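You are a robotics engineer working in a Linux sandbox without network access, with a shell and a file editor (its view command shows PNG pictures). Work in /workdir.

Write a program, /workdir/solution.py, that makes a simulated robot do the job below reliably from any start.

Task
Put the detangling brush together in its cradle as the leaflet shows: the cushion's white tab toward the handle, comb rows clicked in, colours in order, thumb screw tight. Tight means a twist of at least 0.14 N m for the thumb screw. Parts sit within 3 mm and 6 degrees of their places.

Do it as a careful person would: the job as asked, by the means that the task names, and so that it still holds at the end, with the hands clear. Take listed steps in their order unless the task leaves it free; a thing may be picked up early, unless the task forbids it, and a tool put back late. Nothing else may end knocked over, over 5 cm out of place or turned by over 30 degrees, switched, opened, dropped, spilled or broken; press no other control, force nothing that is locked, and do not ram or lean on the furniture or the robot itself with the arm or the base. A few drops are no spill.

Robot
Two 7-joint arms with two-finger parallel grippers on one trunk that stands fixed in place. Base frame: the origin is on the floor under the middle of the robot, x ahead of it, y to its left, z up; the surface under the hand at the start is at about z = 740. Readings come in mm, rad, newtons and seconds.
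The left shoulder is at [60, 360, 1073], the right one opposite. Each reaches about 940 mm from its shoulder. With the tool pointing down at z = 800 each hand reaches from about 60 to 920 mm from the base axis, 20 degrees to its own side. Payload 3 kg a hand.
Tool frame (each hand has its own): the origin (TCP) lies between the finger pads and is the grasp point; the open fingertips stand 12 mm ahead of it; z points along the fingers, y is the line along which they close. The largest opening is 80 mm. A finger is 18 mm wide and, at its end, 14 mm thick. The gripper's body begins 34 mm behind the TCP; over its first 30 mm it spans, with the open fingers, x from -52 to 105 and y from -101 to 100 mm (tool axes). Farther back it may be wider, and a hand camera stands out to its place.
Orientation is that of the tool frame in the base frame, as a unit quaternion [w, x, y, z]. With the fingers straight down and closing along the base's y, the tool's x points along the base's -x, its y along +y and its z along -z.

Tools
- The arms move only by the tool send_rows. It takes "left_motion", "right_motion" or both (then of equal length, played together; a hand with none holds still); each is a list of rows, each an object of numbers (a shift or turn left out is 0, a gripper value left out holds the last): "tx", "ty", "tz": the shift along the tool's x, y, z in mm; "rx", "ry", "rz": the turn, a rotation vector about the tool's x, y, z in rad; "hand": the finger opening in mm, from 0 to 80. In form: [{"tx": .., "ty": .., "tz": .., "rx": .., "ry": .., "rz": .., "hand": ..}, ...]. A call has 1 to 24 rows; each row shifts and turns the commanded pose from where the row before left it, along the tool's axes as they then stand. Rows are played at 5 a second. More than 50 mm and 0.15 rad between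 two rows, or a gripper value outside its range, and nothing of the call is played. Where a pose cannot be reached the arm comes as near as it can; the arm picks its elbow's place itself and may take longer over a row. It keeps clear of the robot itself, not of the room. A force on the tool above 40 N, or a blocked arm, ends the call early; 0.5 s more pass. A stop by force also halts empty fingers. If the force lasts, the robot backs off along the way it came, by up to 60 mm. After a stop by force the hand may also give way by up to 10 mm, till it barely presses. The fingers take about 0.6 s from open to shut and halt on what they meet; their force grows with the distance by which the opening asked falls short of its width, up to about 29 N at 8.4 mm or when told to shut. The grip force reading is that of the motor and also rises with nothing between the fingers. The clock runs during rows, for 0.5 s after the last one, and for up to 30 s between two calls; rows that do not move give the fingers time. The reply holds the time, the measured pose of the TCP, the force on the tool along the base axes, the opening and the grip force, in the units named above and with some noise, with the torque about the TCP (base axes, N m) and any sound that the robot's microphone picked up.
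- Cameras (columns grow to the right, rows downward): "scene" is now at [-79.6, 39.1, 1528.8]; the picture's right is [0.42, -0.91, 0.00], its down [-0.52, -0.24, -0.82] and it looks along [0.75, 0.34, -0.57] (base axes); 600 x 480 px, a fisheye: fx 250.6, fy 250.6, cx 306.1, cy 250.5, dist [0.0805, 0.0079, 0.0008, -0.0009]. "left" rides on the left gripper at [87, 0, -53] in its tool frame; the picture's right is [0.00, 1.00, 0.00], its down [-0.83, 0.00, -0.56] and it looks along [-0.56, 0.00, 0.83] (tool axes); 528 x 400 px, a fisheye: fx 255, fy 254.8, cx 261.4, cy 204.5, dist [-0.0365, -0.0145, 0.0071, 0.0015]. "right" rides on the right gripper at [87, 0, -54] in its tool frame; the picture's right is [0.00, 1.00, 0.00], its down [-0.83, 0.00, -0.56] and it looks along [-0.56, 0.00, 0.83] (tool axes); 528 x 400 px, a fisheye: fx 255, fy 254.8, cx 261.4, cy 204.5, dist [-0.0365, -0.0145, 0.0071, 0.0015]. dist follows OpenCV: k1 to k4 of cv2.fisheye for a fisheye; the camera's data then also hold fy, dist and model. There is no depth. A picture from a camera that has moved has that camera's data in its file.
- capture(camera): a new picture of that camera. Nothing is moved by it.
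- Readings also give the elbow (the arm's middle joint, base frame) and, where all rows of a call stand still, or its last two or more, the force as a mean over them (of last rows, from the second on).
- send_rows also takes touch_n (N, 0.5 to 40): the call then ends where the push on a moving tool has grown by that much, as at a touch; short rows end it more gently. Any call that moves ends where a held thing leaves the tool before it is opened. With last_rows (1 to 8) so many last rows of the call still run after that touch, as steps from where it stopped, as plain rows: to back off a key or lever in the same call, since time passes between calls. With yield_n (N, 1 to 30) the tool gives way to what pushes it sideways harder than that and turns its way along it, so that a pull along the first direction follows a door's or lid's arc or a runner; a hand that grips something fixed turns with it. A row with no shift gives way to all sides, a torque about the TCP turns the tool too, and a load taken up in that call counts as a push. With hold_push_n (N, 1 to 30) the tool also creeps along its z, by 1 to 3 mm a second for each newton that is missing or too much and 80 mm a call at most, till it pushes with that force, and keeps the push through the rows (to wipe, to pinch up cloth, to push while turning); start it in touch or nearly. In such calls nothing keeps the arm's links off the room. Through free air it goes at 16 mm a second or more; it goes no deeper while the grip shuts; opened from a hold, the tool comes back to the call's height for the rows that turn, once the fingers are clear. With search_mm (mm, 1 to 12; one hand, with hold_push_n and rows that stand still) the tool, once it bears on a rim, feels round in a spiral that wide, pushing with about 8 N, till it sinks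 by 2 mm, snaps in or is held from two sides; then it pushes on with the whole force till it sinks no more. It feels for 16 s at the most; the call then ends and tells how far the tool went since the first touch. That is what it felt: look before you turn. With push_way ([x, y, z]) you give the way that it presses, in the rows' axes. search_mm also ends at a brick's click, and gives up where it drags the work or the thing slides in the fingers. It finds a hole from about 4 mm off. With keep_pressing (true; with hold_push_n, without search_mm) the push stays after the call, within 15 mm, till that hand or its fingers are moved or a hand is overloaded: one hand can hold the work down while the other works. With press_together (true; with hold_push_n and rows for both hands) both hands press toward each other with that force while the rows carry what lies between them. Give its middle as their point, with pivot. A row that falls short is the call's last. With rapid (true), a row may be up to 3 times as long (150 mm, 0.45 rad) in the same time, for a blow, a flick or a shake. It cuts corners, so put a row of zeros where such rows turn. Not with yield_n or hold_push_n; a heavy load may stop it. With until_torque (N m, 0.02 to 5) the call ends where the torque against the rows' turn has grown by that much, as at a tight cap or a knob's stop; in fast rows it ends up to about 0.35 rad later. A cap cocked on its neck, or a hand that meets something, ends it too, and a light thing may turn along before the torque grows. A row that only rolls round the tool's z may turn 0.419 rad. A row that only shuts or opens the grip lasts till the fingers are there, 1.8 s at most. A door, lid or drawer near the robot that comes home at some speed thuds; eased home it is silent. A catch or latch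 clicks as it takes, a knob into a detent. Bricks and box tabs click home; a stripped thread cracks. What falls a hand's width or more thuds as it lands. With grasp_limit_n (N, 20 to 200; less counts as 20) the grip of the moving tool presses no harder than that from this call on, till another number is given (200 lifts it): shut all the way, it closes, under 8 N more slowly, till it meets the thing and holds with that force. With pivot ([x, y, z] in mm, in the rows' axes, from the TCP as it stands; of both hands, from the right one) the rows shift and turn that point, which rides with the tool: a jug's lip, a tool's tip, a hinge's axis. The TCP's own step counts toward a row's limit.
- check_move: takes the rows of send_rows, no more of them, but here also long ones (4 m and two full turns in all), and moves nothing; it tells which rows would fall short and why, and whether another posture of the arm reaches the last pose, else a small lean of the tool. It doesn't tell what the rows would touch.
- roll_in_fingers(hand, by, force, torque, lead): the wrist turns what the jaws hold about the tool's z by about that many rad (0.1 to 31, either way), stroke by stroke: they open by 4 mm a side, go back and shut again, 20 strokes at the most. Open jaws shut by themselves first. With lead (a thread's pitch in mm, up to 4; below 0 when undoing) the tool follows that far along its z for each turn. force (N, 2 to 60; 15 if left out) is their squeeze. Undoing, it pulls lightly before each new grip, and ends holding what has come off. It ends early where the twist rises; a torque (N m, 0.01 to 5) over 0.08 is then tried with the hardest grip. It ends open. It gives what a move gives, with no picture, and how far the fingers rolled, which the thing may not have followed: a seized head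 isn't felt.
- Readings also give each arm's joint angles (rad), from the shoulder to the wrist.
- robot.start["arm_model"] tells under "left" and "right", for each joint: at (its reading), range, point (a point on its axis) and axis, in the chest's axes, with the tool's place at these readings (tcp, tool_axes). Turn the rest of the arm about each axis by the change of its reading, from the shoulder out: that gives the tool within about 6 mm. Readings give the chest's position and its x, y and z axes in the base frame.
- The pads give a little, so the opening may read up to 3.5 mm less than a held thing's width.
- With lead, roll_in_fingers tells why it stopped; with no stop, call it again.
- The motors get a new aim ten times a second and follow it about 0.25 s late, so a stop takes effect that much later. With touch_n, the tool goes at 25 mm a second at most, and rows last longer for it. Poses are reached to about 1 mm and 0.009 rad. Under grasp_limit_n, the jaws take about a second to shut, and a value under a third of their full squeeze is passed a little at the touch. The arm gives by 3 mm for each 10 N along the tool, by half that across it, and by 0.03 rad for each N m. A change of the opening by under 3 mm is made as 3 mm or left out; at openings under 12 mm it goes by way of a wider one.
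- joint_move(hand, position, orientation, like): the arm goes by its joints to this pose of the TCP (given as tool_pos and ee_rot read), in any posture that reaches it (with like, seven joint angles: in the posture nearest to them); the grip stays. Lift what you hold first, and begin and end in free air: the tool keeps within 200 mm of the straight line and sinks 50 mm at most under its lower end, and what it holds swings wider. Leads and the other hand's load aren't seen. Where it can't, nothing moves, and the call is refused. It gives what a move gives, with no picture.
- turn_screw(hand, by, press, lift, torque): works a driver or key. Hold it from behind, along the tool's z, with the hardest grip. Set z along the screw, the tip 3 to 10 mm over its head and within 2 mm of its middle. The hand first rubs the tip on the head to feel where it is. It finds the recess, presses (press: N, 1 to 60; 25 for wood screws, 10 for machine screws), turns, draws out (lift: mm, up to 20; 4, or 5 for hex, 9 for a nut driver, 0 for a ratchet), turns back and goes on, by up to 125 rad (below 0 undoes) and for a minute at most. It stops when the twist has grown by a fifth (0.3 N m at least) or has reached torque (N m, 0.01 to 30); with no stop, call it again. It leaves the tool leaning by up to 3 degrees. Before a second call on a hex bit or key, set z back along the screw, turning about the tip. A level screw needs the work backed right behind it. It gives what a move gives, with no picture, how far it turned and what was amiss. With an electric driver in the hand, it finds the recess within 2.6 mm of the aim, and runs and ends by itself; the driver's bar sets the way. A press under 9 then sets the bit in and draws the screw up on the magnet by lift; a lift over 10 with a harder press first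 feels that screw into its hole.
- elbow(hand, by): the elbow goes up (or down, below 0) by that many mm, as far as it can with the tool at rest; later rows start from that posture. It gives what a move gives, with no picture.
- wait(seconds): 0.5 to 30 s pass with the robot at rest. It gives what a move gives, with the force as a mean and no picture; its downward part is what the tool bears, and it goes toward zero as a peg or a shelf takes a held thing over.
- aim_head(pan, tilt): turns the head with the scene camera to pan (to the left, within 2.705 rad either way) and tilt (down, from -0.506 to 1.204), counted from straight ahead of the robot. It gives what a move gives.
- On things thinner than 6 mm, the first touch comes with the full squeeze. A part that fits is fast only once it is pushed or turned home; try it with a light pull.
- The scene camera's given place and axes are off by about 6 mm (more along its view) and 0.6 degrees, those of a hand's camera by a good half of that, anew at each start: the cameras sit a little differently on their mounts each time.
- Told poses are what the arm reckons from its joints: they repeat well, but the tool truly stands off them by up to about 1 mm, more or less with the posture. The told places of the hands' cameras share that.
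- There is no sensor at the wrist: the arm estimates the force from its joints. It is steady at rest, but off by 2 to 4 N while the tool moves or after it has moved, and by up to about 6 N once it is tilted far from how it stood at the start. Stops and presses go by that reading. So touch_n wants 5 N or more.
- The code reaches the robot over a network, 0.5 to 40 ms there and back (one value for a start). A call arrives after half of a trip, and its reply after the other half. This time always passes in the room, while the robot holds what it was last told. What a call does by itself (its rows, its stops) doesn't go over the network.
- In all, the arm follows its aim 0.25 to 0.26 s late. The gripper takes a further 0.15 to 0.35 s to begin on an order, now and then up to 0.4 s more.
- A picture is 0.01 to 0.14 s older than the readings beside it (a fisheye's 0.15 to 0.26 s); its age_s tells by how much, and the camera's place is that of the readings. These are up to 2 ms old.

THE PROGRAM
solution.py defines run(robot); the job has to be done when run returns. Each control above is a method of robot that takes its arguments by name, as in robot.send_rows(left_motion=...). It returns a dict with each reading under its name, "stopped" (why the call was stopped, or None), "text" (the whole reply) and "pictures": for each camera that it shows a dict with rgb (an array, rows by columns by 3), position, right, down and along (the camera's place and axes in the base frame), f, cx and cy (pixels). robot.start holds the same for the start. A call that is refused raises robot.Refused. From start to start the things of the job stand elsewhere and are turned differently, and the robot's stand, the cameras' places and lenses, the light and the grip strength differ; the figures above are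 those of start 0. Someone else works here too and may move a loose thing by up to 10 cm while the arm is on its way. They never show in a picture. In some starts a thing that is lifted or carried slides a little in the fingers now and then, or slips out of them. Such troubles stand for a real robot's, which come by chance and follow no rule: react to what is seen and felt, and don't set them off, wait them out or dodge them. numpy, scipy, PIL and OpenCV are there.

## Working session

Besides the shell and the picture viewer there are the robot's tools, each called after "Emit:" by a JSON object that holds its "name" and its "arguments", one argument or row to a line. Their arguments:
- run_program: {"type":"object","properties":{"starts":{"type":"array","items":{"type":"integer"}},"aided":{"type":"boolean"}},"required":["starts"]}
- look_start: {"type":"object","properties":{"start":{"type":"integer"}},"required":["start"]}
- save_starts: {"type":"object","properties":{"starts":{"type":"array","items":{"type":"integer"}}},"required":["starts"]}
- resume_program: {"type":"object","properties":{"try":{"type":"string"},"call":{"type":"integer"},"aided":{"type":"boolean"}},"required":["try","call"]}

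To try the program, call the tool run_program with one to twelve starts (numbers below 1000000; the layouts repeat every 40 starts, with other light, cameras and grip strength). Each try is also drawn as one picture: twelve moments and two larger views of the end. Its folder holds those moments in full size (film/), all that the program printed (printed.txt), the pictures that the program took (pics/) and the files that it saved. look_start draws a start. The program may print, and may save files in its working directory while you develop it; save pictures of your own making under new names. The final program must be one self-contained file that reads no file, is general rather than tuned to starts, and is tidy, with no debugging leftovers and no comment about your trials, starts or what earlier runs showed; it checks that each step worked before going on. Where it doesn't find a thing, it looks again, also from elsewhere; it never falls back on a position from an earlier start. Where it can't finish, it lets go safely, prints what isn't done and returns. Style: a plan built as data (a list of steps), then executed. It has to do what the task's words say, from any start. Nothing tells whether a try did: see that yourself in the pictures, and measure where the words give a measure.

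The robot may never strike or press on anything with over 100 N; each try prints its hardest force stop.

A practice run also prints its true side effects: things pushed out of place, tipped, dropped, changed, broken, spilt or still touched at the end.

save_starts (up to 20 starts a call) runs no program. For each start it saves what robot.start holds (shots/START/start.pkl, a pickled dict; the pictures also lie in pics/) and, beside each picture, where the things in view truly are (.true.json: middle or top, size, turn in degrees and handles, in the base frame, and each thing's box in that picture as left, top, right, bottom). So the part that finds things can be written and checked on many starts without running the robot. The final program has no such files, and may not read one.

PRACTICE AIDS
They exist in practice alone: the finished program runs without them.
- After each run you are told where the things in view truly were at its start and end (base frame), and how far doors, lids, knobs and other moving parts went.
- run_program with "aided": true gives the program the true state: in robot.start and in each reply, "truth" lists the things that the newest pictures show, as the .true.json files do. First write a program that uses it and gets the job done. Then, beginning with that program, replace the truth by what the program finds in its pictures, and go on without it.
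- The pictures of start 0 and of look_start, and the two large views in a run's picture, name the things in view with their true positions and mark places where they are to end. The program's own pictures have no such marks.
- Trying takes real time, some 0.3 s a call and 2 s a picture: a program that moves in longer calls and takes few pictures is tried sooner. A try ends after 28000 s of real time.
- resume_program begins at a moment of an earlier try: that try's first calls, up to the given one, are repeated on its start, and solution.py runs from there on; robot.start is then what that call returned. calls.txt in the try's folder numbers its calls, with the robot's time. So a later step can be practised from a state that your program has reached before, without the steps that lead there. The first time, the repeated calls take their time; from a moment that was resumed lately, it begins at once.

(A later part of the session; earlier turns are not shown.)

```bash
cd /workdir; cat dev/src/a_head.py dev/src/b_shapes.py dev/src/c_parts.py
```

```text
"""Assemble the detangling brush in its cradle with two arms and their hand cameras.

Lengths are in mm and angles in rad unless a name says degrees. A pose is a 4x4 matrix.
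"""
import cv2
import numpy as np
from scipy import ndimage
from scipy.spatial.transform import Rotation

# ---------------------------------------------------------------- poses

UP = np.array([0.0, 0.0, 1.0])


def turn(axis, degrees):
    """Rotation matrix about a named axis."""
    return Rotation.from_euler(axis, degrees, degrees=True).as_matrix()


def pose(position=(0, 0, 0), rotation=None):
    matrix = np.eye(4)
    matrix[:3, 3] = position
    if rotation is not None:
        matrix[:3, :3] = rotation
    return matrix


def inverse(matrix):
    return pose(-matrix[:3, :3].T @ matrix[:3, 3], matrix[:3, :3].T)


def apply(matrix, points):
    return np.asarray(points, float) @ matrix[:3, :3].T + matrix[:3, 3]


def small_pose(step):
    """Pose from three shifts and a rotation vector."""
    return pose(step[:3], Rotation.from_rotvec(step[3:6]).as_matrix())


def pose_step(matrix):
    return np.concatenate([matrix[:3, 3], Rotation.from_matrix(matrix[:3, :3]).as_rotvec()])


def shifted(matrix, shift):
    return pose(matrix[:3, 3] + shift, matrix[:3, :3])


def nudged(matrix, step):
    """The pose shifted, and turned about its own origin, along the base axes."""
    return pose(matrix[:3, 3] + step[:3], Rotation.from_rotvec(step[3:6]).as_matrix() @ matrix[:3, :3])


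def gap(a, b):
    """Distance and angle in degrees between two poses."""
    angle = Rotation.from_matrix(a[:3, :3].T @ b[:3, :3]).magnitude()
    return float(np.linalg.norm(a[:3, 3] - b[:3, 3])), float(np.degrees(angle))


def unit(vectors):
    return vectors / np.maximum(np.linalg.norm(vectors, axis=-1, keepdims=True), 1e-9)


def heading(vector):
    """Direction of a vector in the table's plane, in degrees."""
    return float(np.degrees(np.arctan2(vector[1], vector[0])))


def wrap(degrees):
    return (degrees + 180.0) % 360.0 - 180.0


# ---------------------------------------------------------------- shapes

class Block:
    """A prism along z whose section is a rounded rectangle; `cut` makes it a hollow."""

    def __init__(self, centre, size, heights, radius=0.0, tone=None, cut=False, taper=1.0):
        self.centre = np.array(centre, float)
        self.half = np.array(size, float) / 2
        self.low, self.high = heights
        self.radius, self.tone, self.cut, self.taper = radius, tone, cut, taper

    def scale(self, z):
        return 1 + (self.taper - 1) * np.clip((z - self.low) / (self.high - self.low), 0, 1)

    def distance(self, points):
        """Signed distance of points from the block, below zero inside."""
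        scale = self.scale(points[..., 2]) if self.taper != 1 else 1.0
        radius = self.radius * scale
        x = np.abs(points[..., 0] - self.centre[0]) - self.half[0] * scale + radius
        y = np.abs(points[..., 1] - self.centre[1]) - self.half[1] * scale + radius
        side = np.hypot(np.maximum(x, 0), np.maximum(y, 0)) + np.minimum(np.maximum(x, y), 0) - radius
        ends = np.maximum(self.low - points[..., 2], points[..., 2] - self.high)
        return np.hypot(np.maximum(side, 0), np.maximum(ends, 0)) + np.minimum(np.maximum(side, ends), 0)

    def outline(self, spacing):
        """Points round the section, from its middle, and their outward normals."""
        core = self.half - self.radius
        points, normals = [], []
        for quarter, (sx, sy) in enumerate([(1, 1), (-1, 1), (-1, -1), (1, -1)]):
            corner = core * (sx, sy)
            count = max(3, round(self.radius * 1.57 / spacing)) if self.radius else 0
            for angle in (quarter + (np.arange(count) + 0.5) / max(count, 1)) * np.pi / 2:
                normals.append((np.cos(angle), np.sin(angle)))
                points.append(corner + self.radius * np.array(normals[-1]))
            following = core * (-sy, sx)
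            count = round(np.linalg.norm(following - corner) / spacing)
            angle = (quarter + 1) * np.pi / 2
            for share in (np.arange(count) + 0.5) / max(count, 1):
                normals.append((np.cos(angle), np.sin(angle)))
                points.append(corner + share * (following - corner) + self.radius * np.array(normals[-1]))
        return np.array(points), np.array(normals)

    def place(self, section, z):
        """3D points from section points and heights."""
        z = np.broadcast_to(z, len(section)).astype(float)
        return np.column_stack([self.centre + section * self.scale(z)[:, None], z])

    def levels(self, spacing):
        count = max(2, round((self.high - self.low) / spacing))
        return self.low + (np.arange(count) + 0.5) / count * (self.high - self.low)

    def creases(self, spacing):
        """Points on the block's sharp edges with the normals of the two faces that meet there."""
        section, normals = self.outline(spacing)
        normals = np.column_stack([normals, np.zeros(len(normals))])
        found = [(self.place(section, z), normals, np.tile(UP * way, (len(section), 1)))
                 for z, way in ((self.low, -1), (self.high, 1))]
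        if not self.radius:
            z = self.levels(spacing)
            for sx in (-1, 1):
                for sy in (-1, 1):
                    found.append((self.place(np.tile(self.half * (sx, sy), (len(z), 1)), z),
                                  np.tile([sx, 0.0, 0.0], (len(z), 1)), np.tile([0.0, sy, 0.0], (len(z), 1))))
        return [np.concatenate(column) for column in zip(*found)]

    def flanks(self, eye, spacing):
        """Points where the line of sight from `eye` grazes the rounded sides, with their normals."""
        sight = eye[:2] - self.centre
        reach = np.linalg.norm(sight)
        if reach < 2 * self.half.max():
            return np.zeros((0, 3)), np.zeros((0, 3))
        z = self.levels(spacing)
        points, normals = [], []
        for way in (-1, 1):
            across = way * np.array([-sight[1], sight[0]]) / reach
            corner = np.sign(across) * (self.half - self.radius)
            toward = sight - corner
            angle = np.arctan2(toward[1], toward[0]) + way * np.arccos(self.radius / np.linalg.norm(toward))
            normal = np.array([np.cos(angle), np.sin(angle)])
            points.append(self.place(np.tile(corner + self.radius * normal, (len(z), 1)), z))
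            normals.append(np.tile([*normal, 0.0], (len(z), 1)))
        return np.concatenate(points), np.concatenate(normals)


class Shape:
    """Blocks added and cut in order, with the sharp edges that a camera can see on them."""

    def __init__(self, blocks, spacing=2.0):
        self.blocks, self.spacing = blocks, spacing
        self.solids = [block for block in blocks if not block.cut]
        self.corners = [np.vstack([block.place(section, z) for z in (block.low, block.high)])
                        for block in self.solids for section in [self.hull(block)]]
        self.box = np.array([np.vstack(self.corners).min(0), np.vstack(self.corners).max(0)])
        columns = []
        for index, block in enumerate(blocks):
            points, first, second = block.creases(spacing)
            quadrants = np.stack([self.distance(points + 0.2 * (a * first + b * second)) < 0
                                  for a, b in ((-1, -1), (1, -1), (-1, 1), (1, 1))], 1)
            convex = quadrants.sum(1) == 1
            signs = np.array([(1, 1), (-1, 1), (1, -1), (-1, -1)])[quadrants.argmax(1)]
            columns.append((points[convex], (first * signs[:, :1])[convex],
                            (second * signs[:, 1:])[convex], np.full(convex.sum(), index)))
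        self.points, self.first, self.second, self.owner = [np.concatenate(c) for c in zip(*columns)]

    @staticmethod
    def hull(block):
        if block.radius:
            angles = np.radians(np.arange(11.25, 360, 22.5))
            ring = np.column_stack([np.cos(angles), np.sin(angles)])
            return np.sign(ring) * (block.half - block.radius) + block.radius * ring
        return block.half * [(1, 1), (-1, 1), (-1, -1), (1, -1)]

    def distance(self, points):
        result = np.full(points.shape[:-1], 1e3)
        for block in self.blocks:
            own = block.distance(points)
            result = np.maximum(result, -own) if block.cut else np.minimum(result, own)
        return result

    def blocks_rays(self, starts, ways, near=0.6, far=140.0):
        """Which rays run into the shape between `near` and `far`."""
        with np.errstate(divide='ignore', invalid='ignore'):
            cuts = (self.box[:, None, :] - starts) / ways
        travel = np.maximum(np.nanmax(cuts.min(0), 1), near)
        leave = np.minimum(np.nanmin(cuts.max(0), 1), far)
        hit = np.zeros(len(starts), bool)
        active = np.flatnonzero(travel < leave)
        while len(active):
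            free = self.distance(starts[active] + travel[active, None] * ways[active])
            hit[active[free < -0.02]] = True
            travel[active] += np.maximum(free, 0.7)
            active = active[~hit[active] & (travel[active] < leave[active])]
        return hit

    def visible_edges(self, eye):
        """Edge points seen from `eye`: points, tangents, outward ways, block numbers, and which are outline."""
        sight = unit(eye - self.points)
        facing = np.stack([(normals * sight).sum(1) for normals in (self.first, self.second)], 1)
        keep = facing.max(1) > 0.05
        columns = [(self.points[keep], np.cross(self.first, self.second)[keep],
                    (self.first + self.second)[keep], self.owner[keep], facing.min(1)[keep] < 0)]
        for index, block in enumerate(self.blocks):
            if block.radius and not block.cut:
                points, normals = block.flanks(eye, self.spacing)
                columns.append((points, np.tile(UP, (len(points), 1)), normals,
                                np.full(len(points), index), np.ones(len(points), bool)))
        points, tangents, outward, owner, rim = [np.concatenate(c) for c in zip(*columns)]
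        sight = unit(eye - points)
        across = unit(np.cross(sight, tangents))
        across *= np.where((across * outward).sum(1) < 0, -1, 1)[:, None]
        seen = ~self.blocks_rays(points + 0.15 * unit(outward), sight)
        seen &= np.abs((sight * tangents).sum(1)) < 0.95
        points, tangents, across, owner, rim, sight = (
            column[seen] for column in (points, tangents, across, owner, rim, sight))
        rim[rim] = ~self.blocks_rays(points[rim] + 0.8 * across[rim], -sight[rim], near=-20.0)
        return points, tangents, across, owner, rim


# ---------------------------------------------------------------- the kit
# The brush's frame has its origin on the table under the middle of the pocket, and x toward the handle.

ROW_COLOURS = ['red', 'orange', 'yellow', 'green', 'blue']      # from the tip toward the handle
RIM_HEIGHT, POCKET_FLOOR, CUSHION_HEIGHT, FRAME_HEIGHT = 22.0, 16.0, 12.0, 8.0
SLOT_PITCH, SCREW_HOLE, HOLDER_HEIGHT = 16.0, 64.0, 17.5

BACK = Shape([
    Block((0, 0), (103.4, 55.4), (9, RIM_HEIGHT), 10, 'purple'),
    Block((68, 0), (36, 23.6), (9, RIM_HEIGHT), 0, 'purple'),
    Block((117.3, 0), (94.6, 23.2), (9, RIM_HEIGHT), 10, 'purple'),
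    Block((0, 0), (88, 46), (POCKET_FLOOR, RIM_HEIGHT), 0, 'purple', cut=True),
    Block((44, 0), (10, 17.2), (POCKET_FLOOR + 2, RIM_HEIGHT), 0, 'purple', cut=True),
    Block((SCREW_HOLE, 0), (5.1, 5.1), (10, RIM_HEIGHT), 2.55, 'purple', cut=True),
], 2.5)
CRADLE = Shape([Block((27, 0), (196, 87.6), (0, 7.8), 0, 'brown')], 3.0)
RACK = Shape([Block((0, 0), (183.6, 51.8), (0, 3.8), 0, 'brown')]
             + [Block((36 * slot + side * 6.2, 0), (4, 29.6), (1, 11), 0, 'brown')
                for slot in range(-2, 3) for side in (-1, 1)], 3.0)
HOLDER = Shape([Block((0, 0), (26, 26), (0, HOLDER_HEIGHT), 13, 'brown'),
                Block((0, 0), (6, 6), (1, HOLDER_HEIGHT), 3, 'brown', cut=True)], 1.5)
CUSHION = Shape([Block((0, 0), (86.8, 44.8), (0, 4.8), 0, 'black'),
                 Block((0, 0), (82, 41), (1, CUSHION_HEIGHT), 0, 'black'),
                 Block((45, 0), (6, 14.4), (2.5, 4.7), 0, 'white')]
                + [Block((SLOT_PITCH * slot, 0), (7.8, 32.8), (3, CUSHION_HEIGHT), 0, 'black', cut=True)
                   for slot in range(-2, 3)])
FRAME = Shape([Block((0, 0), (104, 56), (0, FRAME_HEIGHT), 10.5, 'white'),
               Block((62, 0), (30, 22), (0, FRAME_HEIGHT), 0, 'white'),
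               Block((0, 0), (83.4, 42), (0, FRAME_HEIGHT), 0, 'white', cut=True),
               Block((SCREW_HOLE, 0), (6.4, 6.4), (0, FRAME_HEIGHT), 3.2, 'white', cut=True)])
# A comb row stands on its foot at z = 0; the screw's origin is under its knob, the shank points down.
ROWS = {colour: Shape([Block((0, 0), (6.4, 31.6), (0, 10), 0, colour),
                       Block((0, 0), (8.2, 36.5), (9, 16.5), 0, colour)]
                      + [Block((0, 6.6 * (tooth - 2.5)), (3.9, 3.9), (15.5, 32.5), 1.95, colour, taper=0.65)
                         for tooth in range(6)], 1.6) for colour in ROW_COLOURS}
SCREW = Shape([Block((0, 0), (21.2, 21.2), (0, 12), 10.6, 'pink'),
               Block((0, 0), (4.6, 4.6), (-15.5, 1), 2.3, 'steel')], 1.3)
```

```bash
cd /workdir; cat dev/src/d_vision.py dev/src/e_arm.py
```

```text
# ---------------------------------------------------------------- pictures

WOOD = np.array([188.0, 156.0, 112.0])      # every picture is balanced so that the table has this colour

# tone: middle and half width of the hue, then the ranges of saturation and value
TONES = {
    'red': (3, 11, (0.42, 1.5), (0.12, 2.0)),
    'orange': (24, 9, (0.64, 1.5), (0.42, 2.0)),
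    'yellow': (49, 9, (0.48, 1.5), (0.20, 2.0)),
    'green': (112, 40, (0.22, 1.5), (0.10, 2.0)),
    'blue': (213, 32, (0.22, 1.5), (0.12, 2.0)),
    'pink': (-20, 16, (0.24, 0.75), (0.15, 2.0)),
    'purple': (277, 30, (0.14, 1.5), (0.08, 2.0)),
    'brown': (21, 8, (0.30, 0.80), (0.05, 0.62)),
    'black': (0, 400, (-1.0, 0.32), (-1.0, 0.40)),
    'white': (0, 400, (-1.0, 0.23), (0.45, 2.0)),
    'steel': (0, 400, (-1.0, 0.30), (0.10, 2.0)),
    'wood': (34, 9, (0.20, 0.68), (0.25, 2.0)),
}


def ramp(values, width):
    return np.clip(values / width + 0.5, 0, 1)


def sample(image, pixels):
    """Values of an image at fractional pixels."""
    flat = pixels.reshape(1, -1, 2).astype(np.float32)
    parts = [cv2.remap(image, flat[:, start:start + 30000], None, cv2.INTER_LINEAR, borderMode=cv2.BORDER_REPLICATE)[0]
             for start in range(0, flat.shape[1], 30000)]
    return np.concatenate(parts).reshape(pixels.shape[:-1] + image.shape[2:])


def finger_blocks(opening, margin=0.0):
    """The two fingers in the tool frame; they widen toward the gripper's body."""
    return [Block((0, side * (opening / 2 + inset + thick / 2)), (wide + 2 * margin, thick + 2 * margin),
                  (low, high + margin))
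            for side in (-1, 1)
            for wide, inset, thick, low, high in ((18, 0, 14, -8, 12), (20, 0, 20, -18, -8), (21, 2, 26, -40, -18))]


class View:
    """One picture of a hand camera. `mount` is that camera's correction, shared by all its views."""

    def __init__(self, picture, tool, opening, mount):
        self.lens = picture
        self.tool, self.opening, self.mount = tool, opening, mount
        axes = np.column_stack([picture['right'], picture['down'], picture['along']])
        self.told = pose(picture['position'], Rotation.from_matrix(axes).as_matrix())
        self.clear = self.clear_pixels()
        self.rgb = self.balanced(np.asarray(picture['rgb'], np.float32))
        self.hsv = cv2.cvtColor(cv2.GaussianBlur(self.rgb, (0, 0), 0.6) / 255, cv2.COLOR_RGB2HSV)
        self.smooth = cv2.GaussianBlur(np.sqrt(self.rgb + 6) * 16, (0, 0), 0.6)
        self.maps = {}

    def camera(self, mount=None):
        return self.told @ small_pose(self.mount if mount is None else mount)

    def project(self, points, mount=None):
        local = apply(inverse(self.camera(mount)), points)
        spread = np.maximum(np.hypot(local[..., 0], local[..., 1]), 1e-9)
        angle = np.minimum(np.arctan2(spread, local[..., 2]), 1.5)
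        bent = angle * np.polyval([*self.lens['dist'][::-1], 1.0], angle ** 2) / spread
        return np.stack([self.lens['cx'] + self.lens['f'] * bent * local[..., 0],
                         self.lens['cy'] + self.lens['fy'] * bent * local[..., 1]], -1)

    def ground(self, pixels, height):
        """Where the rays through these pixels meet a level plane."""
        flat = (np.asarray(pixels, float) - (self.lens['cx'], self.lens['cy'])) / (self.lens['f'], self.lens['fy'])
        bent = np.maximum(np.linalg.norm(flat, axis=-1, keepdims=True), 1e-9)
        angle = bent
        for _ in range(5):
            angle = bent / np.polyval([*self.lens['dist'][::-1], 1.0], angle ** 2)
        camera = self.camera()
        rays = np.concatenate([flat / bent * np.sin(angle), np.cos(angle)], -1) @ camera[:3, :3].T
        return camera[:3, 3] + rays * (height - camera[2, 3]) / np.minimum(rays[..., 2:], -1e-3)

    def paint(self, image, corners, value=1):
        """Fill the outlines of convex bodies, each given by its corners in the base frame."""
        for points in corners:
            pixels = np.clip(self.project(points), -2000, 2000)
            cv2.fillConvexPoly(image, cv2.convexHull(np.round(pixels * 16).astype(np.int32)), value, shift=4)
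        return image

    def clear_pixels(self):
        """1 where the picture shows the room and not the lens's rim, the gripper or its fingers."""
        rows, columns = self.lens['rgb'].shape[:2]
        v, u = np.mgrid[:rows, :columns]
        u, v = (u - self.lens['cx']) / self.lens['f'], (v - self.lens['cy']) / self.lens['f']
        clear = ((np.hypot(u, v) < 0.99) & (v < 0.66 - 0.28 * u ** 2)).astype(np.uint8)
        fingers = [np.vstack([block.place(Shape.hull(block), z) for z in (block.low, block.high)])
                   for block in finger_blocks(self.opening, 0.6)]
        return self.paint(clear, [apply(self.tool, corners) for corners in fingers], 0)

    def balanced(self, rgb):
        hsv = cv2.cvtColor(rgb / 255, cv2.COLOR_RGB2HSV)
        wood = (self.clear > 0) & (np.abs(hsv[..., 0] - 36) < 11) & (np.abs(hsv[..., 1] - 0.42) < 0.2) & (hsv[..., 2] > 0.25)
        return rgb * (WOOD / np.median(rgb[wood], axis=0)).astype(np.float32) if wood.sum() > 2000 else rgb

    def likeness(self, tone):
        """From 0 to 1, how much each pixel has this tone."""
        if tone not in self.maps:
            hue, width, (pale, vivid), (dark, bright) = TONES[tone]
            h, s, v = cv2.split(self.hsv)
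            self.maps[tone] = (ramp(width - np.abs(wrap(h - hue)), 6) * ramp(s - pale, 0.12) * ramp(vivid - s, 0.12)
                               * ramp(v - dark, 0.12) * ramp(bright - v, 0.12)).astype(np.float32)
        return self.maps[tone]

    def shows(self, pixels):
        inside = ((pixels > 1) & (pixels < np.array(self.clear.shape[::-1]) - 2)).all(-1)
        return inside & (sample(self.clear, pixels) > 0)


class Thing:
    """A shape at a pose. `slack` is how far a fit may move it: three shifts, three turns (base axes)."""

    def __init__(self, shape, where, slack=None):
        self.shape, self.pose = shape, where
        self.slack = None if slack is None else np.array(slack, float)
        self.support = 0.0

    def corners(self):
        return [apply(self.pose, points) for points in self.shape.corners]

    def distance(self, points):
        return self.shape.distance(apply(inverse(self.pose), points))

    def hides(self, points, eye):
        local = inverse(self.pose)
        starts = apply(local, points)
        return self.shape.blocks_rays(starts, unit(apply(local, eye) - starts), near=1.0)


def match_edges(view, thing, others, reach):
    """Look across each visible edge of a thing for the step in the picture.

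    Returns the edge points (own frame), their normals and found places in the picture, and a weight each.
    """
    eye = view.camera()[:3, 3]
    points, tangents, across, owner, rim = thing.shape.visible_edges(apply(inverse(thing.pose), eye))
    world = apply(thing.pose, points)
    pixels = view.project(world)
    along = unit(view.project(apply(thing.pose, points + 0.2 * tangents)) - pixels)
    normals = along[:, ::-1] * (1, -1)
    outward = view.project(apply(thing.pose, points + 0.2 * across)) - pixels
    normals *= np.where((normals * outward).sum(1) < 0, -1, 1)[:, None]
    keep = view.shows(pixels + 2 * normals) & view.shows(pixels - 2 * normals)
    for other in others:
        keep[keep] = ~other.hides(world[keep], eye)
    points, pixels, along, normals, owner, rim = (c[keep] for c in (points, pixels, along, normals, owner, rim))
    if not len(points):
        return points, normals, pixels, np.zeros(0)

    offsets = np.arange(-reach - 2.5, reach + 2.6, 0.5)
    grid = (pixels[:, None, None] + offsets[None, :, None, None] * normals[:, None, None]
            + np.array([-1.0, 0, 1])[None, None, :, None] * along[:, None, None])
    profile = sample(view.smooth, grid).mean(2)
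    step = np.linalg.norm(profile[:, 2:] - profile[:, :-2], axis=2)
    tones = np.array([block.tone for block in thing.shape.blocks])[owner]
    like = np.zeros(profile.shape[:2])
    for tone in set(tones):
        like[tones == tone] = sample(view.likeness(tone), grid[tones == tone]).mean(2)
    before, middle, after = step[:, 2:-4], step[:, 3:-3], step[:, 4:-2]
    inner, outer = like[:, :-8], like[:, 8:]
    fits = np.where(rim[:, None], np.clip(inner - outer, 0, 1) + 0.05 * inner, 0.5 * np.maximum(inner, outer) + 0.05)
    places = offsets[4:-4]
    score = ((middle >= before) & (middle > after)) * middle / (middle + 12) * fits
    best = (score * np.exp(-0.5 * (places / reach) ** 2)).argmax(1)
    pick = np.arange(len(best)), best
    bend = np.minimum(before[pick] - 2 * middle[pick] + after[pick], -1e-6)
    found = places[best] + 0.25 * np.clip((before[pick] - after[pick]) / bend, -1, 1)
    return points, normals, pixels + found[:, None] * normals, score[pick]


def fit(things, views, others=(), reaches=(6, 3, 2, 1.5), mount_slack=None):
    """Move things till their edges lie on those in the views; with `mount_slack`, the camera's mount too.

    Each thing's `support` then tells the share of its visible edges that the pictures bear out.
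    """
    starts = [thing.pose for thing in things]
    mount = views[0].mount
    slack = np.concatenate([thing.slack for thing in things] + ([mount_slack] if mount_slack else []))
    state = np.zeros(len(slack))
    if mount_slack:
        state[-6:] = mount
    probes = np.diag([0.01] * 3 + [1e-4] * 3)
    for reach in reaches:
        matches = [(index, view, match_edges(view, thing, [o for o in (*things, *others) if o is not thing], reach))
                   for index, thing in enumerate(things) for view in views]
        matches = [match for match in matches if len(match[2][0])]
        for _ in range(3):
            matrix, vector = np.diag(slack ** -2.0), -state / slack ** 2
            borne = np.zeros((len(things), 2))
            for index, view, (points, normals, found, weight) in matches:
                own = slice(6 * index, 6 * index + 6)

                def misses(step=0.0, shift=0.0):
                    placed = apply(nudged(starts[index], state[own] + step), points)
                    return ((view.project(placed, view.mount + shift) - found) * normals).sum(1)

                miss = misses()
                slopes = np.zeros((len(miss), len(slack)))
                slopes[:, own] = np.column_stack([(misses(step=p) - miss) / p.sum() for p in probes])
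                if mount_slack:
                    slopes[:, -6:] = np.column_stack([(misses(shift=p) - miss) / p.sum() for p in probes])
                trust = weight / (1 + (miss / (0.4 * reach)) ** 2) ** 2
                matrix += slopes.T @ (slopes * trust[:, None])
                vector -= slopes.T @ (miss * trust)
                borne[index] += ((weight > 0.08) & (np.abs(miss) < 1.0)).sum(), len(miss)
            state += np.linalg.solve(matrix, vector)
            if mount_slack:
                mount[:] = state[-6:]
        for index, thing in enumerate(things):
            thing.pose = nudged(starts[index], state[6 * index:6 * index + 6])
            thing.support = borne[index, 0] / max(borne[index, 1], 20)


# ---------------------------------------------------------------- arms

DOWN = np.diag([-1.0, 1.0, -1.0])       # fingers straight down, camera toward the robot
ROW_SHIFT, ROW_TURN, ROWS_PER_CALL = 45.0, 0.14, 24
ROW_KEYS = 'tx', 'ty', 'tz', 'rx', 'ry', 'rz'
REST = [{'tx': 0.0}]


def upright(position, yaw, tilt=0.0):
    """Tool pose with the fingers down; `tilt` leans it about its y so that the camera rises."""
    return pose(position, turn('z', yaw) @ DOWN @ turn('y', tilt))


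def yaw_and_lean(rotation):
    """A tool orientation as a yaw in degrees followed by a lean (rotation vector, base axes)."""
    axis = np.cross(-UP, rotation[:, 2])
    lean = unit(axis) * np.arctan2(np.linalg.norm(axis), -rotation[2, 2])
    return heading(Rotation.from_rotvec(-lean).apply(-rotation[:, 0])), lean


class Stopped(Exception):
    """A step did not work out; the text says what was seen or felt."""


class Arm:
    """One arm with its gripper and camera."""

    def __init__(self, robot, name, readings):
        self.robot, self.name, self.readings = robot, name, readings
        self.side = 1 if name == 'left' else -1
        self.shoulder = np.array(robot.start['chest position']) + robot.start['arm_model'][name]['point'][0]
        self.mount = np.zeros(6)
        self.aim, self.doubt = self.tool, 1.0

    @property
    def tool(self):
        w, x, y, z = self.readings[self.name + '_ee_rot']
        return pose(self.readings[self.name + '_tool_pos'], Rotation.from_quat([x, y, z, w]).as_matrix())

    @property
    def opening(self):
        return self.readings[self.name + '_opening']

    @property
    def force(self):
        return np.array(self.readings[self.name + '_contact_force'])

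    def call(self, control, **arguments):
        """A control after which the commanded pose is taken from the readings."""
        reply = getattr(self.robot, control)(**arguments)
        self.readings.update(reply)
        self.aim, self.doubt = self.tool, 1.0
        return reply

    def send(self, rows, **options):
        """Play rows in as many calls as they need; the last reply is returned.

        The joints move in steps, so the tool stands a little off its commanded pose. That pose is
        therefore followed through the rows and drawn only gradually toward the readings.
        """
        for start in range(0, len(rows), ROWS_PER_CALL):
            batch, aim, doubt = rows[start:start + ROWS_PER_CALL], self.aim, self.doubt
            for row in batch:
                aim = aim @ small_pose([row.get(key, 0.0) for key in ROW_KEYS])
            doubt += (gap(aim, self.aim)[0] / 300) ** 2
            reply = self.call('send_rows', **{self.name + '_motion': batch}, **options)
            if reply['stopped']:
                break
            if 'hold_push_n' not in options and max(gap(aim, self.tool)) < 2.5:
                change = inverse(aim) @ self.tool
                gain = doubt / (doubt + 1)
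                self.aim, self.doubt = aim @ small_pose(gain * pose_step(change)), gain
        return reply

    def twist(self, tool):
        """The wrist's turn from the arm's plane in degrees, on the side on which the joint allows it."""
        offset = yaw_and_lean(tool[:3, :3])[0] - heading(tool[:3, 3] - self.shoulder)
        return wrap(offset + 45 * self.side) - 45 * self.side

    def spare(self, tool):
        """How far this pose is from the end of the arm's reach (mm) and of the wrist's turn (degrees)."""
        flange = tool[:3, 3] - 207 * tool[:3, 2] - self.shoulder
        along = flange @ tool[:3, 2]
        stretch = np.hypot(along, np.sqrt(max(flange @ flange - along ** 2, 0)) - 88)
        return 719 - stretch, 164 - abs(self.twist(tool) + 45 * self.side)

    def rows(self, start, goal, step=ROW_SHIFT):
        """Rows along a straight line, with the wrist turning the way its joint allows."""
        leans = [yaw_and_lean(end[:3, :3])[1] for end in (start, goal)]
        yaws = [self.twist(end) + heading(end[:3, 3] - self.shoulder) for end in (start, goal)]
        swing = np.hypot(np.radians(yaws[1] - yaws[0]), np.linalg.norm(leans[1] - leans[0]))
        count = int(max(1, np.ceil(gap(start, goal)[0] / step), np.ceil(1.1 * swing / ROW_TURN)))
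        rows, last = [], start
        for share in np.arange(1, count + 1) / count:
            lean = Rotation.from_rotvec(leans[0] + share * (leans[1] - leans[0])).as_matrix()
            here = pose(start[:3, 3] + share * (goal[:3, 3] - start[:3, 3]),
                        lean @ turn('z', yaws[0] + share * (yaws[1] - yaws[0])) @ DOWN)
            rows.append(dict(zip(ROW_KEYS, map(float, pose_step(inverse(last) @ here)))))
            last = here
        return rows

    def move(self, *goals, opening=None, step=ROW_SHIFT, rest=0, **options):
        """Go through tool poses on straight lines."""
        rows, start = [], self.aim
        for goal in goals:
            rows += self.rows(start, goal, step)
            start = goal
        if opening is not None:
            rows[0]['hand'] = float(opening)
        return self.send(rows + REST * rest, **options)

    def grip(self, opening, **options):
        return self.send([{'hand': float(opening)}] + REST * 2, **options)

    def look(self):
        picture = self.robot.capture(camera=self.name)['pictures'][self.name]
        return View(picture, self.tool, self.opening, self.mount)
```

```bash
cd /workdir; cat dev/lib.py dev/explib.py dev/exp1.py dev/show.py
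```

```text
"""dev helpers: loads the source parts into one namespace"""
import glob,pickle,json,sys,os
import numpy as np, cv2
ROOT=os.path.dirname(os.path.abspath(__file__))
for f in sorted(glob.glob(ROOT+'/src/*.py')):
    exec(compile(open(f).read(),f,'exec'),globals())
def tool_of(read,h):
    q=read[h+'_ee_rot']; return pose(read[h+'_tool_pos'],Rotation.from_quat([q[1],q[2],q[3],q[0]]).as_matrix())
def view_of(e,mount):
    return View(e['pic'],tool_of(e['read'],e['cam']),e['read'][e['cam']+'_opening'],mount)
def overlay(view,things,others=(),sc=4,pad=15,crop=None,size=None,found=False):
    pts=[]
    for t in things:
        P,N,F,W=match_edges(view,t,[o for o in (*things,*others) if o is not t],1.5)
        if len(P): pts.append(np.column_stack([view.project(apply(t.pose,P)),F,W]))
    pts=np.vstack(pts) if pts else np.array([[264,200,264,200,0.]])
    if crop is None:
        lo=np.maximum(pts[:,:2].min(0)-pad,0).astype(int); hi=np.minimum(pts[:,:2].max(0)+pad,[527,399]).astype(int)
    else: lo,hi=np.array(crop[:2]),np.array(crop[2:])
    if size: sc=min(size[0]/(hi-lo)[0],size[1]/(hi-lo)[1])
    im=np.clip(view.rgb[lo[1]:hi[1],lo[0]:hi[0],::-1],0,255).astype(np.uint8)
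    im=cv2.resize(im,None,fx=sc,fy=sc,interpolation=cv2.INTER_CUBIC)
    for u,v,fu,fv,w in pts:
        ok=w>0.08 and np.hypot(u-fu,v-fv)<1
        cv2.circle(im,(int(((u-lo[0]+.5)*sc-.5)*8),int(((v-lo[1]+.5)*sc-.5)*8)),10,(0,255,0) if ok else (255,255,0) if w<=0.08 else (0,0,255),-1,cv2.LINE_AA,3)
    if size:
        o=np.zeros((size[1],size[0],3),np.uint8); im=im[:size[1],:size[0]]; o[:im.shape[0],:im.shape[1]]=im; im=o
    return im
def sheet(ims,cols,path='pics/m.png',labels=None):
    ims=[i.copy() for i in ims]
    if labels:
        for i,l in zip(ims,labels): cv2.putText(i,str(l),(3,14),0,0.45,(0,0,0),3); cv2.putText(i,str(l),(3,14),0,0.45,(255,255,255),1)
    while len(ims)%cols: ims.append(ims[0]*0)
    cv2.imwrite(path,np.vstack([np.hstack(ims[i:i+cols]) for i in range(0,len(ims),cols)]))
import pickle
LOG=[]
class X:
    def __init__(s,robot):
        robot.start.setdefault('arm_model',{'left':{'point':[[60,360,0]]},'right':{'point':[[60,-360,0]]}})
        s.robot=robot; s.rd=dict(robot.start); s.R=Arm(robot,'right',s.rd); s.L=Arm(robot,'left',s.rd)
    def look(s,tag,A=None):
        A=A or s.R; v=A.look(); LOG.append(dict(tag=tag,cam=A.name,pic=v.lens,mount=A.mount.copy(),read={k:x for k,x in s.rd.items() if k not in('pictures','truth','arm_model')}))
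        pickle.dump(LOG,open('log.pkl','wb')); return v
    def say(s,tag,r=None,A=None):
        A=A or s.R; n=A.name
        extra=[l for l in r['text'].split('\n') if not l.startswith(('left_','right_','time_s','chest','head pan','left joints','right joints','truth'))] if r else []
        extra=[l[:200].replace('the commanded pose','cp') for l in extra]
        print(tag,'t',s.rd['time_s'],s.rd[n+'_tool_pos'],'F',s.rd[n+'_contact_force'],'T',s.rd[n+'_ft_torque'],'open',A.opening,s.rd[n+'_gripper_force'],extra)
    def truth(s,name):
        t=s.robot.capture(camera='scene')['truth']
        for o in t:
            if name in o['name']: print('   TRUE',o['name'],o['centre'],o['yaw'],o['tilt'],o['foot_top_z'])
FLAT=[4,4,.01,1e-4,1e-4,.1]
def P(t): return t.pose[:3,3].round(2),round(heading(t.pose[:3,1])-90,2),t.pose[2,:3].round(3),round(t.support,2)
def lying(c,yaw): return pose(c,turn('z',yaw)@turn('y',90))
def run(robot):
    x=X(robot); R=x.R; R.mount[:]=[0.013,-1.251,2.144,0.0006,-0.0021,0.0041]; Z=739.8
    back=Thing(BACK,pose([590.74,-31.36,Z],turn('z',-90.3)))
    v=x.look('stood'); r=Thing(ROWS['red'],pose([429.8,-169.2,Z],turn('z',-90)),FLAT); fit([r],[v]); print(P(r))
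    G=upright([0,0,11+12],180)
    g=r.pose@G
    R.move(shifted(g,[0,0,15])); x.say('down',R.move(g,step=4)); x.say('grip',R.grip(0)); G=inverse(r.pose)@R.tool
    R.move(shifted(g,[0,0,60]))
    cp=back.pose@pose([0,0,17]); 
    g=cp@pose([-32,0,3])@G
    R.move(shifted(g,[0,0,40])); R.move(shifted(g,[0,0,12]),rest=2); v=x.look('over')
    r=Thing(ROWS['red'],R.tool@inverse(G),[1,1,.3,.02,.02,.02]); c=Thing(CUSHION,cp,[1,1,.2,.002,.002,.02]); fit([r,c],[v],others=[back]); print('in hand',pose_step(G@inverse(R.tool)@r.pose).round(3),r.support,'cush',pose_step(inverse(cp)@c.pose).round(3),c.support)
    G=inverse(r.pose)@R.tool; g=c.pose@pose([-32,0,3])@G; print('goal',g[:3,3])
    R.move(shifted(g,[0,0,11]))
    x.say('insert',R.move(shifted(g,[0,0,-3]),step=1,touch_n=5))
    for f in (5,10,15,20,25): x.say('push%d'%f,R.send(REST*6,hold_push_n=f))
    x.look('in')
    x.say('unload',R.move(shifted(R.tool,[0,0,.3])))
    x.say('pull',R.move(shifted(R.tool,[0,0,2]),step=.5,touch_n=5))
    x.say('open',R.grip(48))
    R.move(shifted(g,[0,0,45]),rest=2); v=x.look('placed'); x.truth('red')
    # frame
    R.move(upright([662,92,830],-16+90)); R.move(upright([662,92,810],-16+180),opening=76,rest=2); v=x.look('frame')
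    f=Thing(FRAME,pose([662.5,92,Z],turn('z',-16)),FLAT); fit([f],[v]); print(P(f))
    G=upright([5,0,2+12],180); g=f.pose@G
    R.move(shifted(g,[0,0,15])); x.say('down',R.move(g,step=4)); x.say('grip',R.grip(0)); G=inverse(f.pose)@R.tool
    R.move(shifted(g,[0,0,90]))
    g=back.pose@pose([0,0,22])@G
    R.move(shifted(g,[0,0,70])); R.move(shifted(g,[0,0,36]),rest=2); v=x.look('over')
    f=Thing(FRAME,R.tool@inverse(G),[1,1,.3,.02,.02,.02]); fit([f],[v]); print('in hand',pose_step(G@inverse(R.tool)@f.pose).round(3),f.support)
    G=inverse(f.pose)@R.tool; g=c.pose@pose([0,0,5])@G; print('goal',g[:3,3])
    R.move(shifted(g,[0,0,34]))
    x.say('insert',R.move(shifted(g,[0,0,16]),step=2,touch_n=5)); x.look('mid')
    x.say('insert',R.move(shifted(g,[0,0,-3]),step=1,touch_n=5))
    for f in (5,12,20): x.say('push%d'%f,R.send(REST*6,hold_push_n=f))
    x.say('open',R.grip(70))
    R.move(shifted(g,[0,0,45]),rest=2); v=x.look('placed'); x.truth('frame')
    # screw
    R.move(upright([767,-190,820],10),opening=40); R.move(upright([767,-190,800],10),rest=2); v=x.look('screw')
    s=Thing(SCREW,lying([767,-189.5,Z+10.8],10)@pose([0,0,-2]),[4,4,.3,.02,.02,.2]); fit([s],[v],reaches=(10,6,3,2,1.5)); print(P(s))
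    k=apply(s.pose,[0,0,6]); g=upright([k[0],k[1],Z+15],heading(s.pose[:3,2]))
    R.move(shifted(g,[0,0,25])); x.say('down',R.move(g,step=4)); x.say('grip',R.grip(0)); G=inverse(s.pose)@R.tool
    R.move(shifted(g,[0,0,90]))
    S=np.array([430,-180,Z]); g=upright(S+[0,0,15.3],90)
    R.move(shifted(g,[0,0,90])); R.move(shifted(g,[0,0,6])); x.say('set',R.move(g,step=2)); x.say('open',R.grip(40))
    R.move(shifted(g,[0,0,30])); R.move(upright(S+[0,10,50],90,50),rest=2); v=x.look('stage')
    s=Thing(SCREW,g@inverse(G),[4,4,.3,.02,.02,.2]); fit([s],[v]); print(P(s))
    k=apply(s.pose,[0,0,10]); g=upright([k[0],k[1],Z+17.5],heading(s.pose[:3,2]),50)
    R.move(shifted(g,[0,0,15])); x.say('down',R.move(g,step=3)); x.say('grip',R.grip(0)); G=inverse(s.pose)@R.tool
    R.move(shifted(g,[0,0,70]),rest=2); v=x.look('held tilted')
    s=Thing(SCREW,R.tool@inverse(G),[1,1,1,.05,.05,.05]); fit([s],[v]); print('in hand',pose_step(G@inverse(R.tool)@s.pose).round(3),s.support)
    G=inverse(s.pose)@R.tool
    H=np.array([695.7,-201.2,Z+17.5])
    g=pose(H)@G; g=pose(H,turn('z',90-yaw_and_lean(g[:3,:3])[0]))@G; print(g.round(2))
    R.move(shifted(R.aim,[0,0,20])); R.move(shifted(g,[0,0,70])); R.move(shifted(g,[0,0,20]),rest=2); v=x.look('over holder')
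    s=Thing(SCREW,R.tool@inverse(G),[.5,.5,.5,.02,.02,.02]); h=Thing(HOLDER,pose([695.7,-201.2,Z]),FLAT); fit([s,h],[v]); print('in hand',pose_step(G@inverse(R.tool)@s.pose).round(3),s.support,P(h))
    x.say('insert',R.move(shifted(g,[0,0,-1]),step=1.2,touch_n=5)); x.say('open',R.grip(40))
    R.move(shifted(g,[0,0,45]),rest=2); x.look('in holder'); x.truth('screw')
    R.move(upright(H+[0,0,60],0),rest=2); x.look('in holder')
    R.send(REST)
import sys,pickle,cv2,numpy as np
L=pickle.load(open(sys.argv[1],'rb')); idx=[int(a) for a in sys.argv[4].split(',')]
cols=int(sys.argv[2]); sc=float(sys.argv[3])
crop=[int(a) for a in sys.argv[5].split(',')] if len(sys.argv)>5 else [0,0,528,400]
ims=[]
for i in idx:
    im=L[i]['pic']['rgb'][crop[1]:crop[3],crop[0]:crop[2],::-1]
    im=cv2.resize(im,None,fx=sc,fy=sc,interpolation=cv2.INTER_CUBIC); cv2.putText(im,f"{i} {L[i]['tag']}",(3,14),0,0.5,(0,0,255),1); ims.append(im)
while len(ims)%cols: ims.append(ims[0]*0)
cv2.imwrite('pics/m.png',np.vstack([np.hstack(ims[i:i+cols]) for i in range(0,len(ims),cols)]))
```

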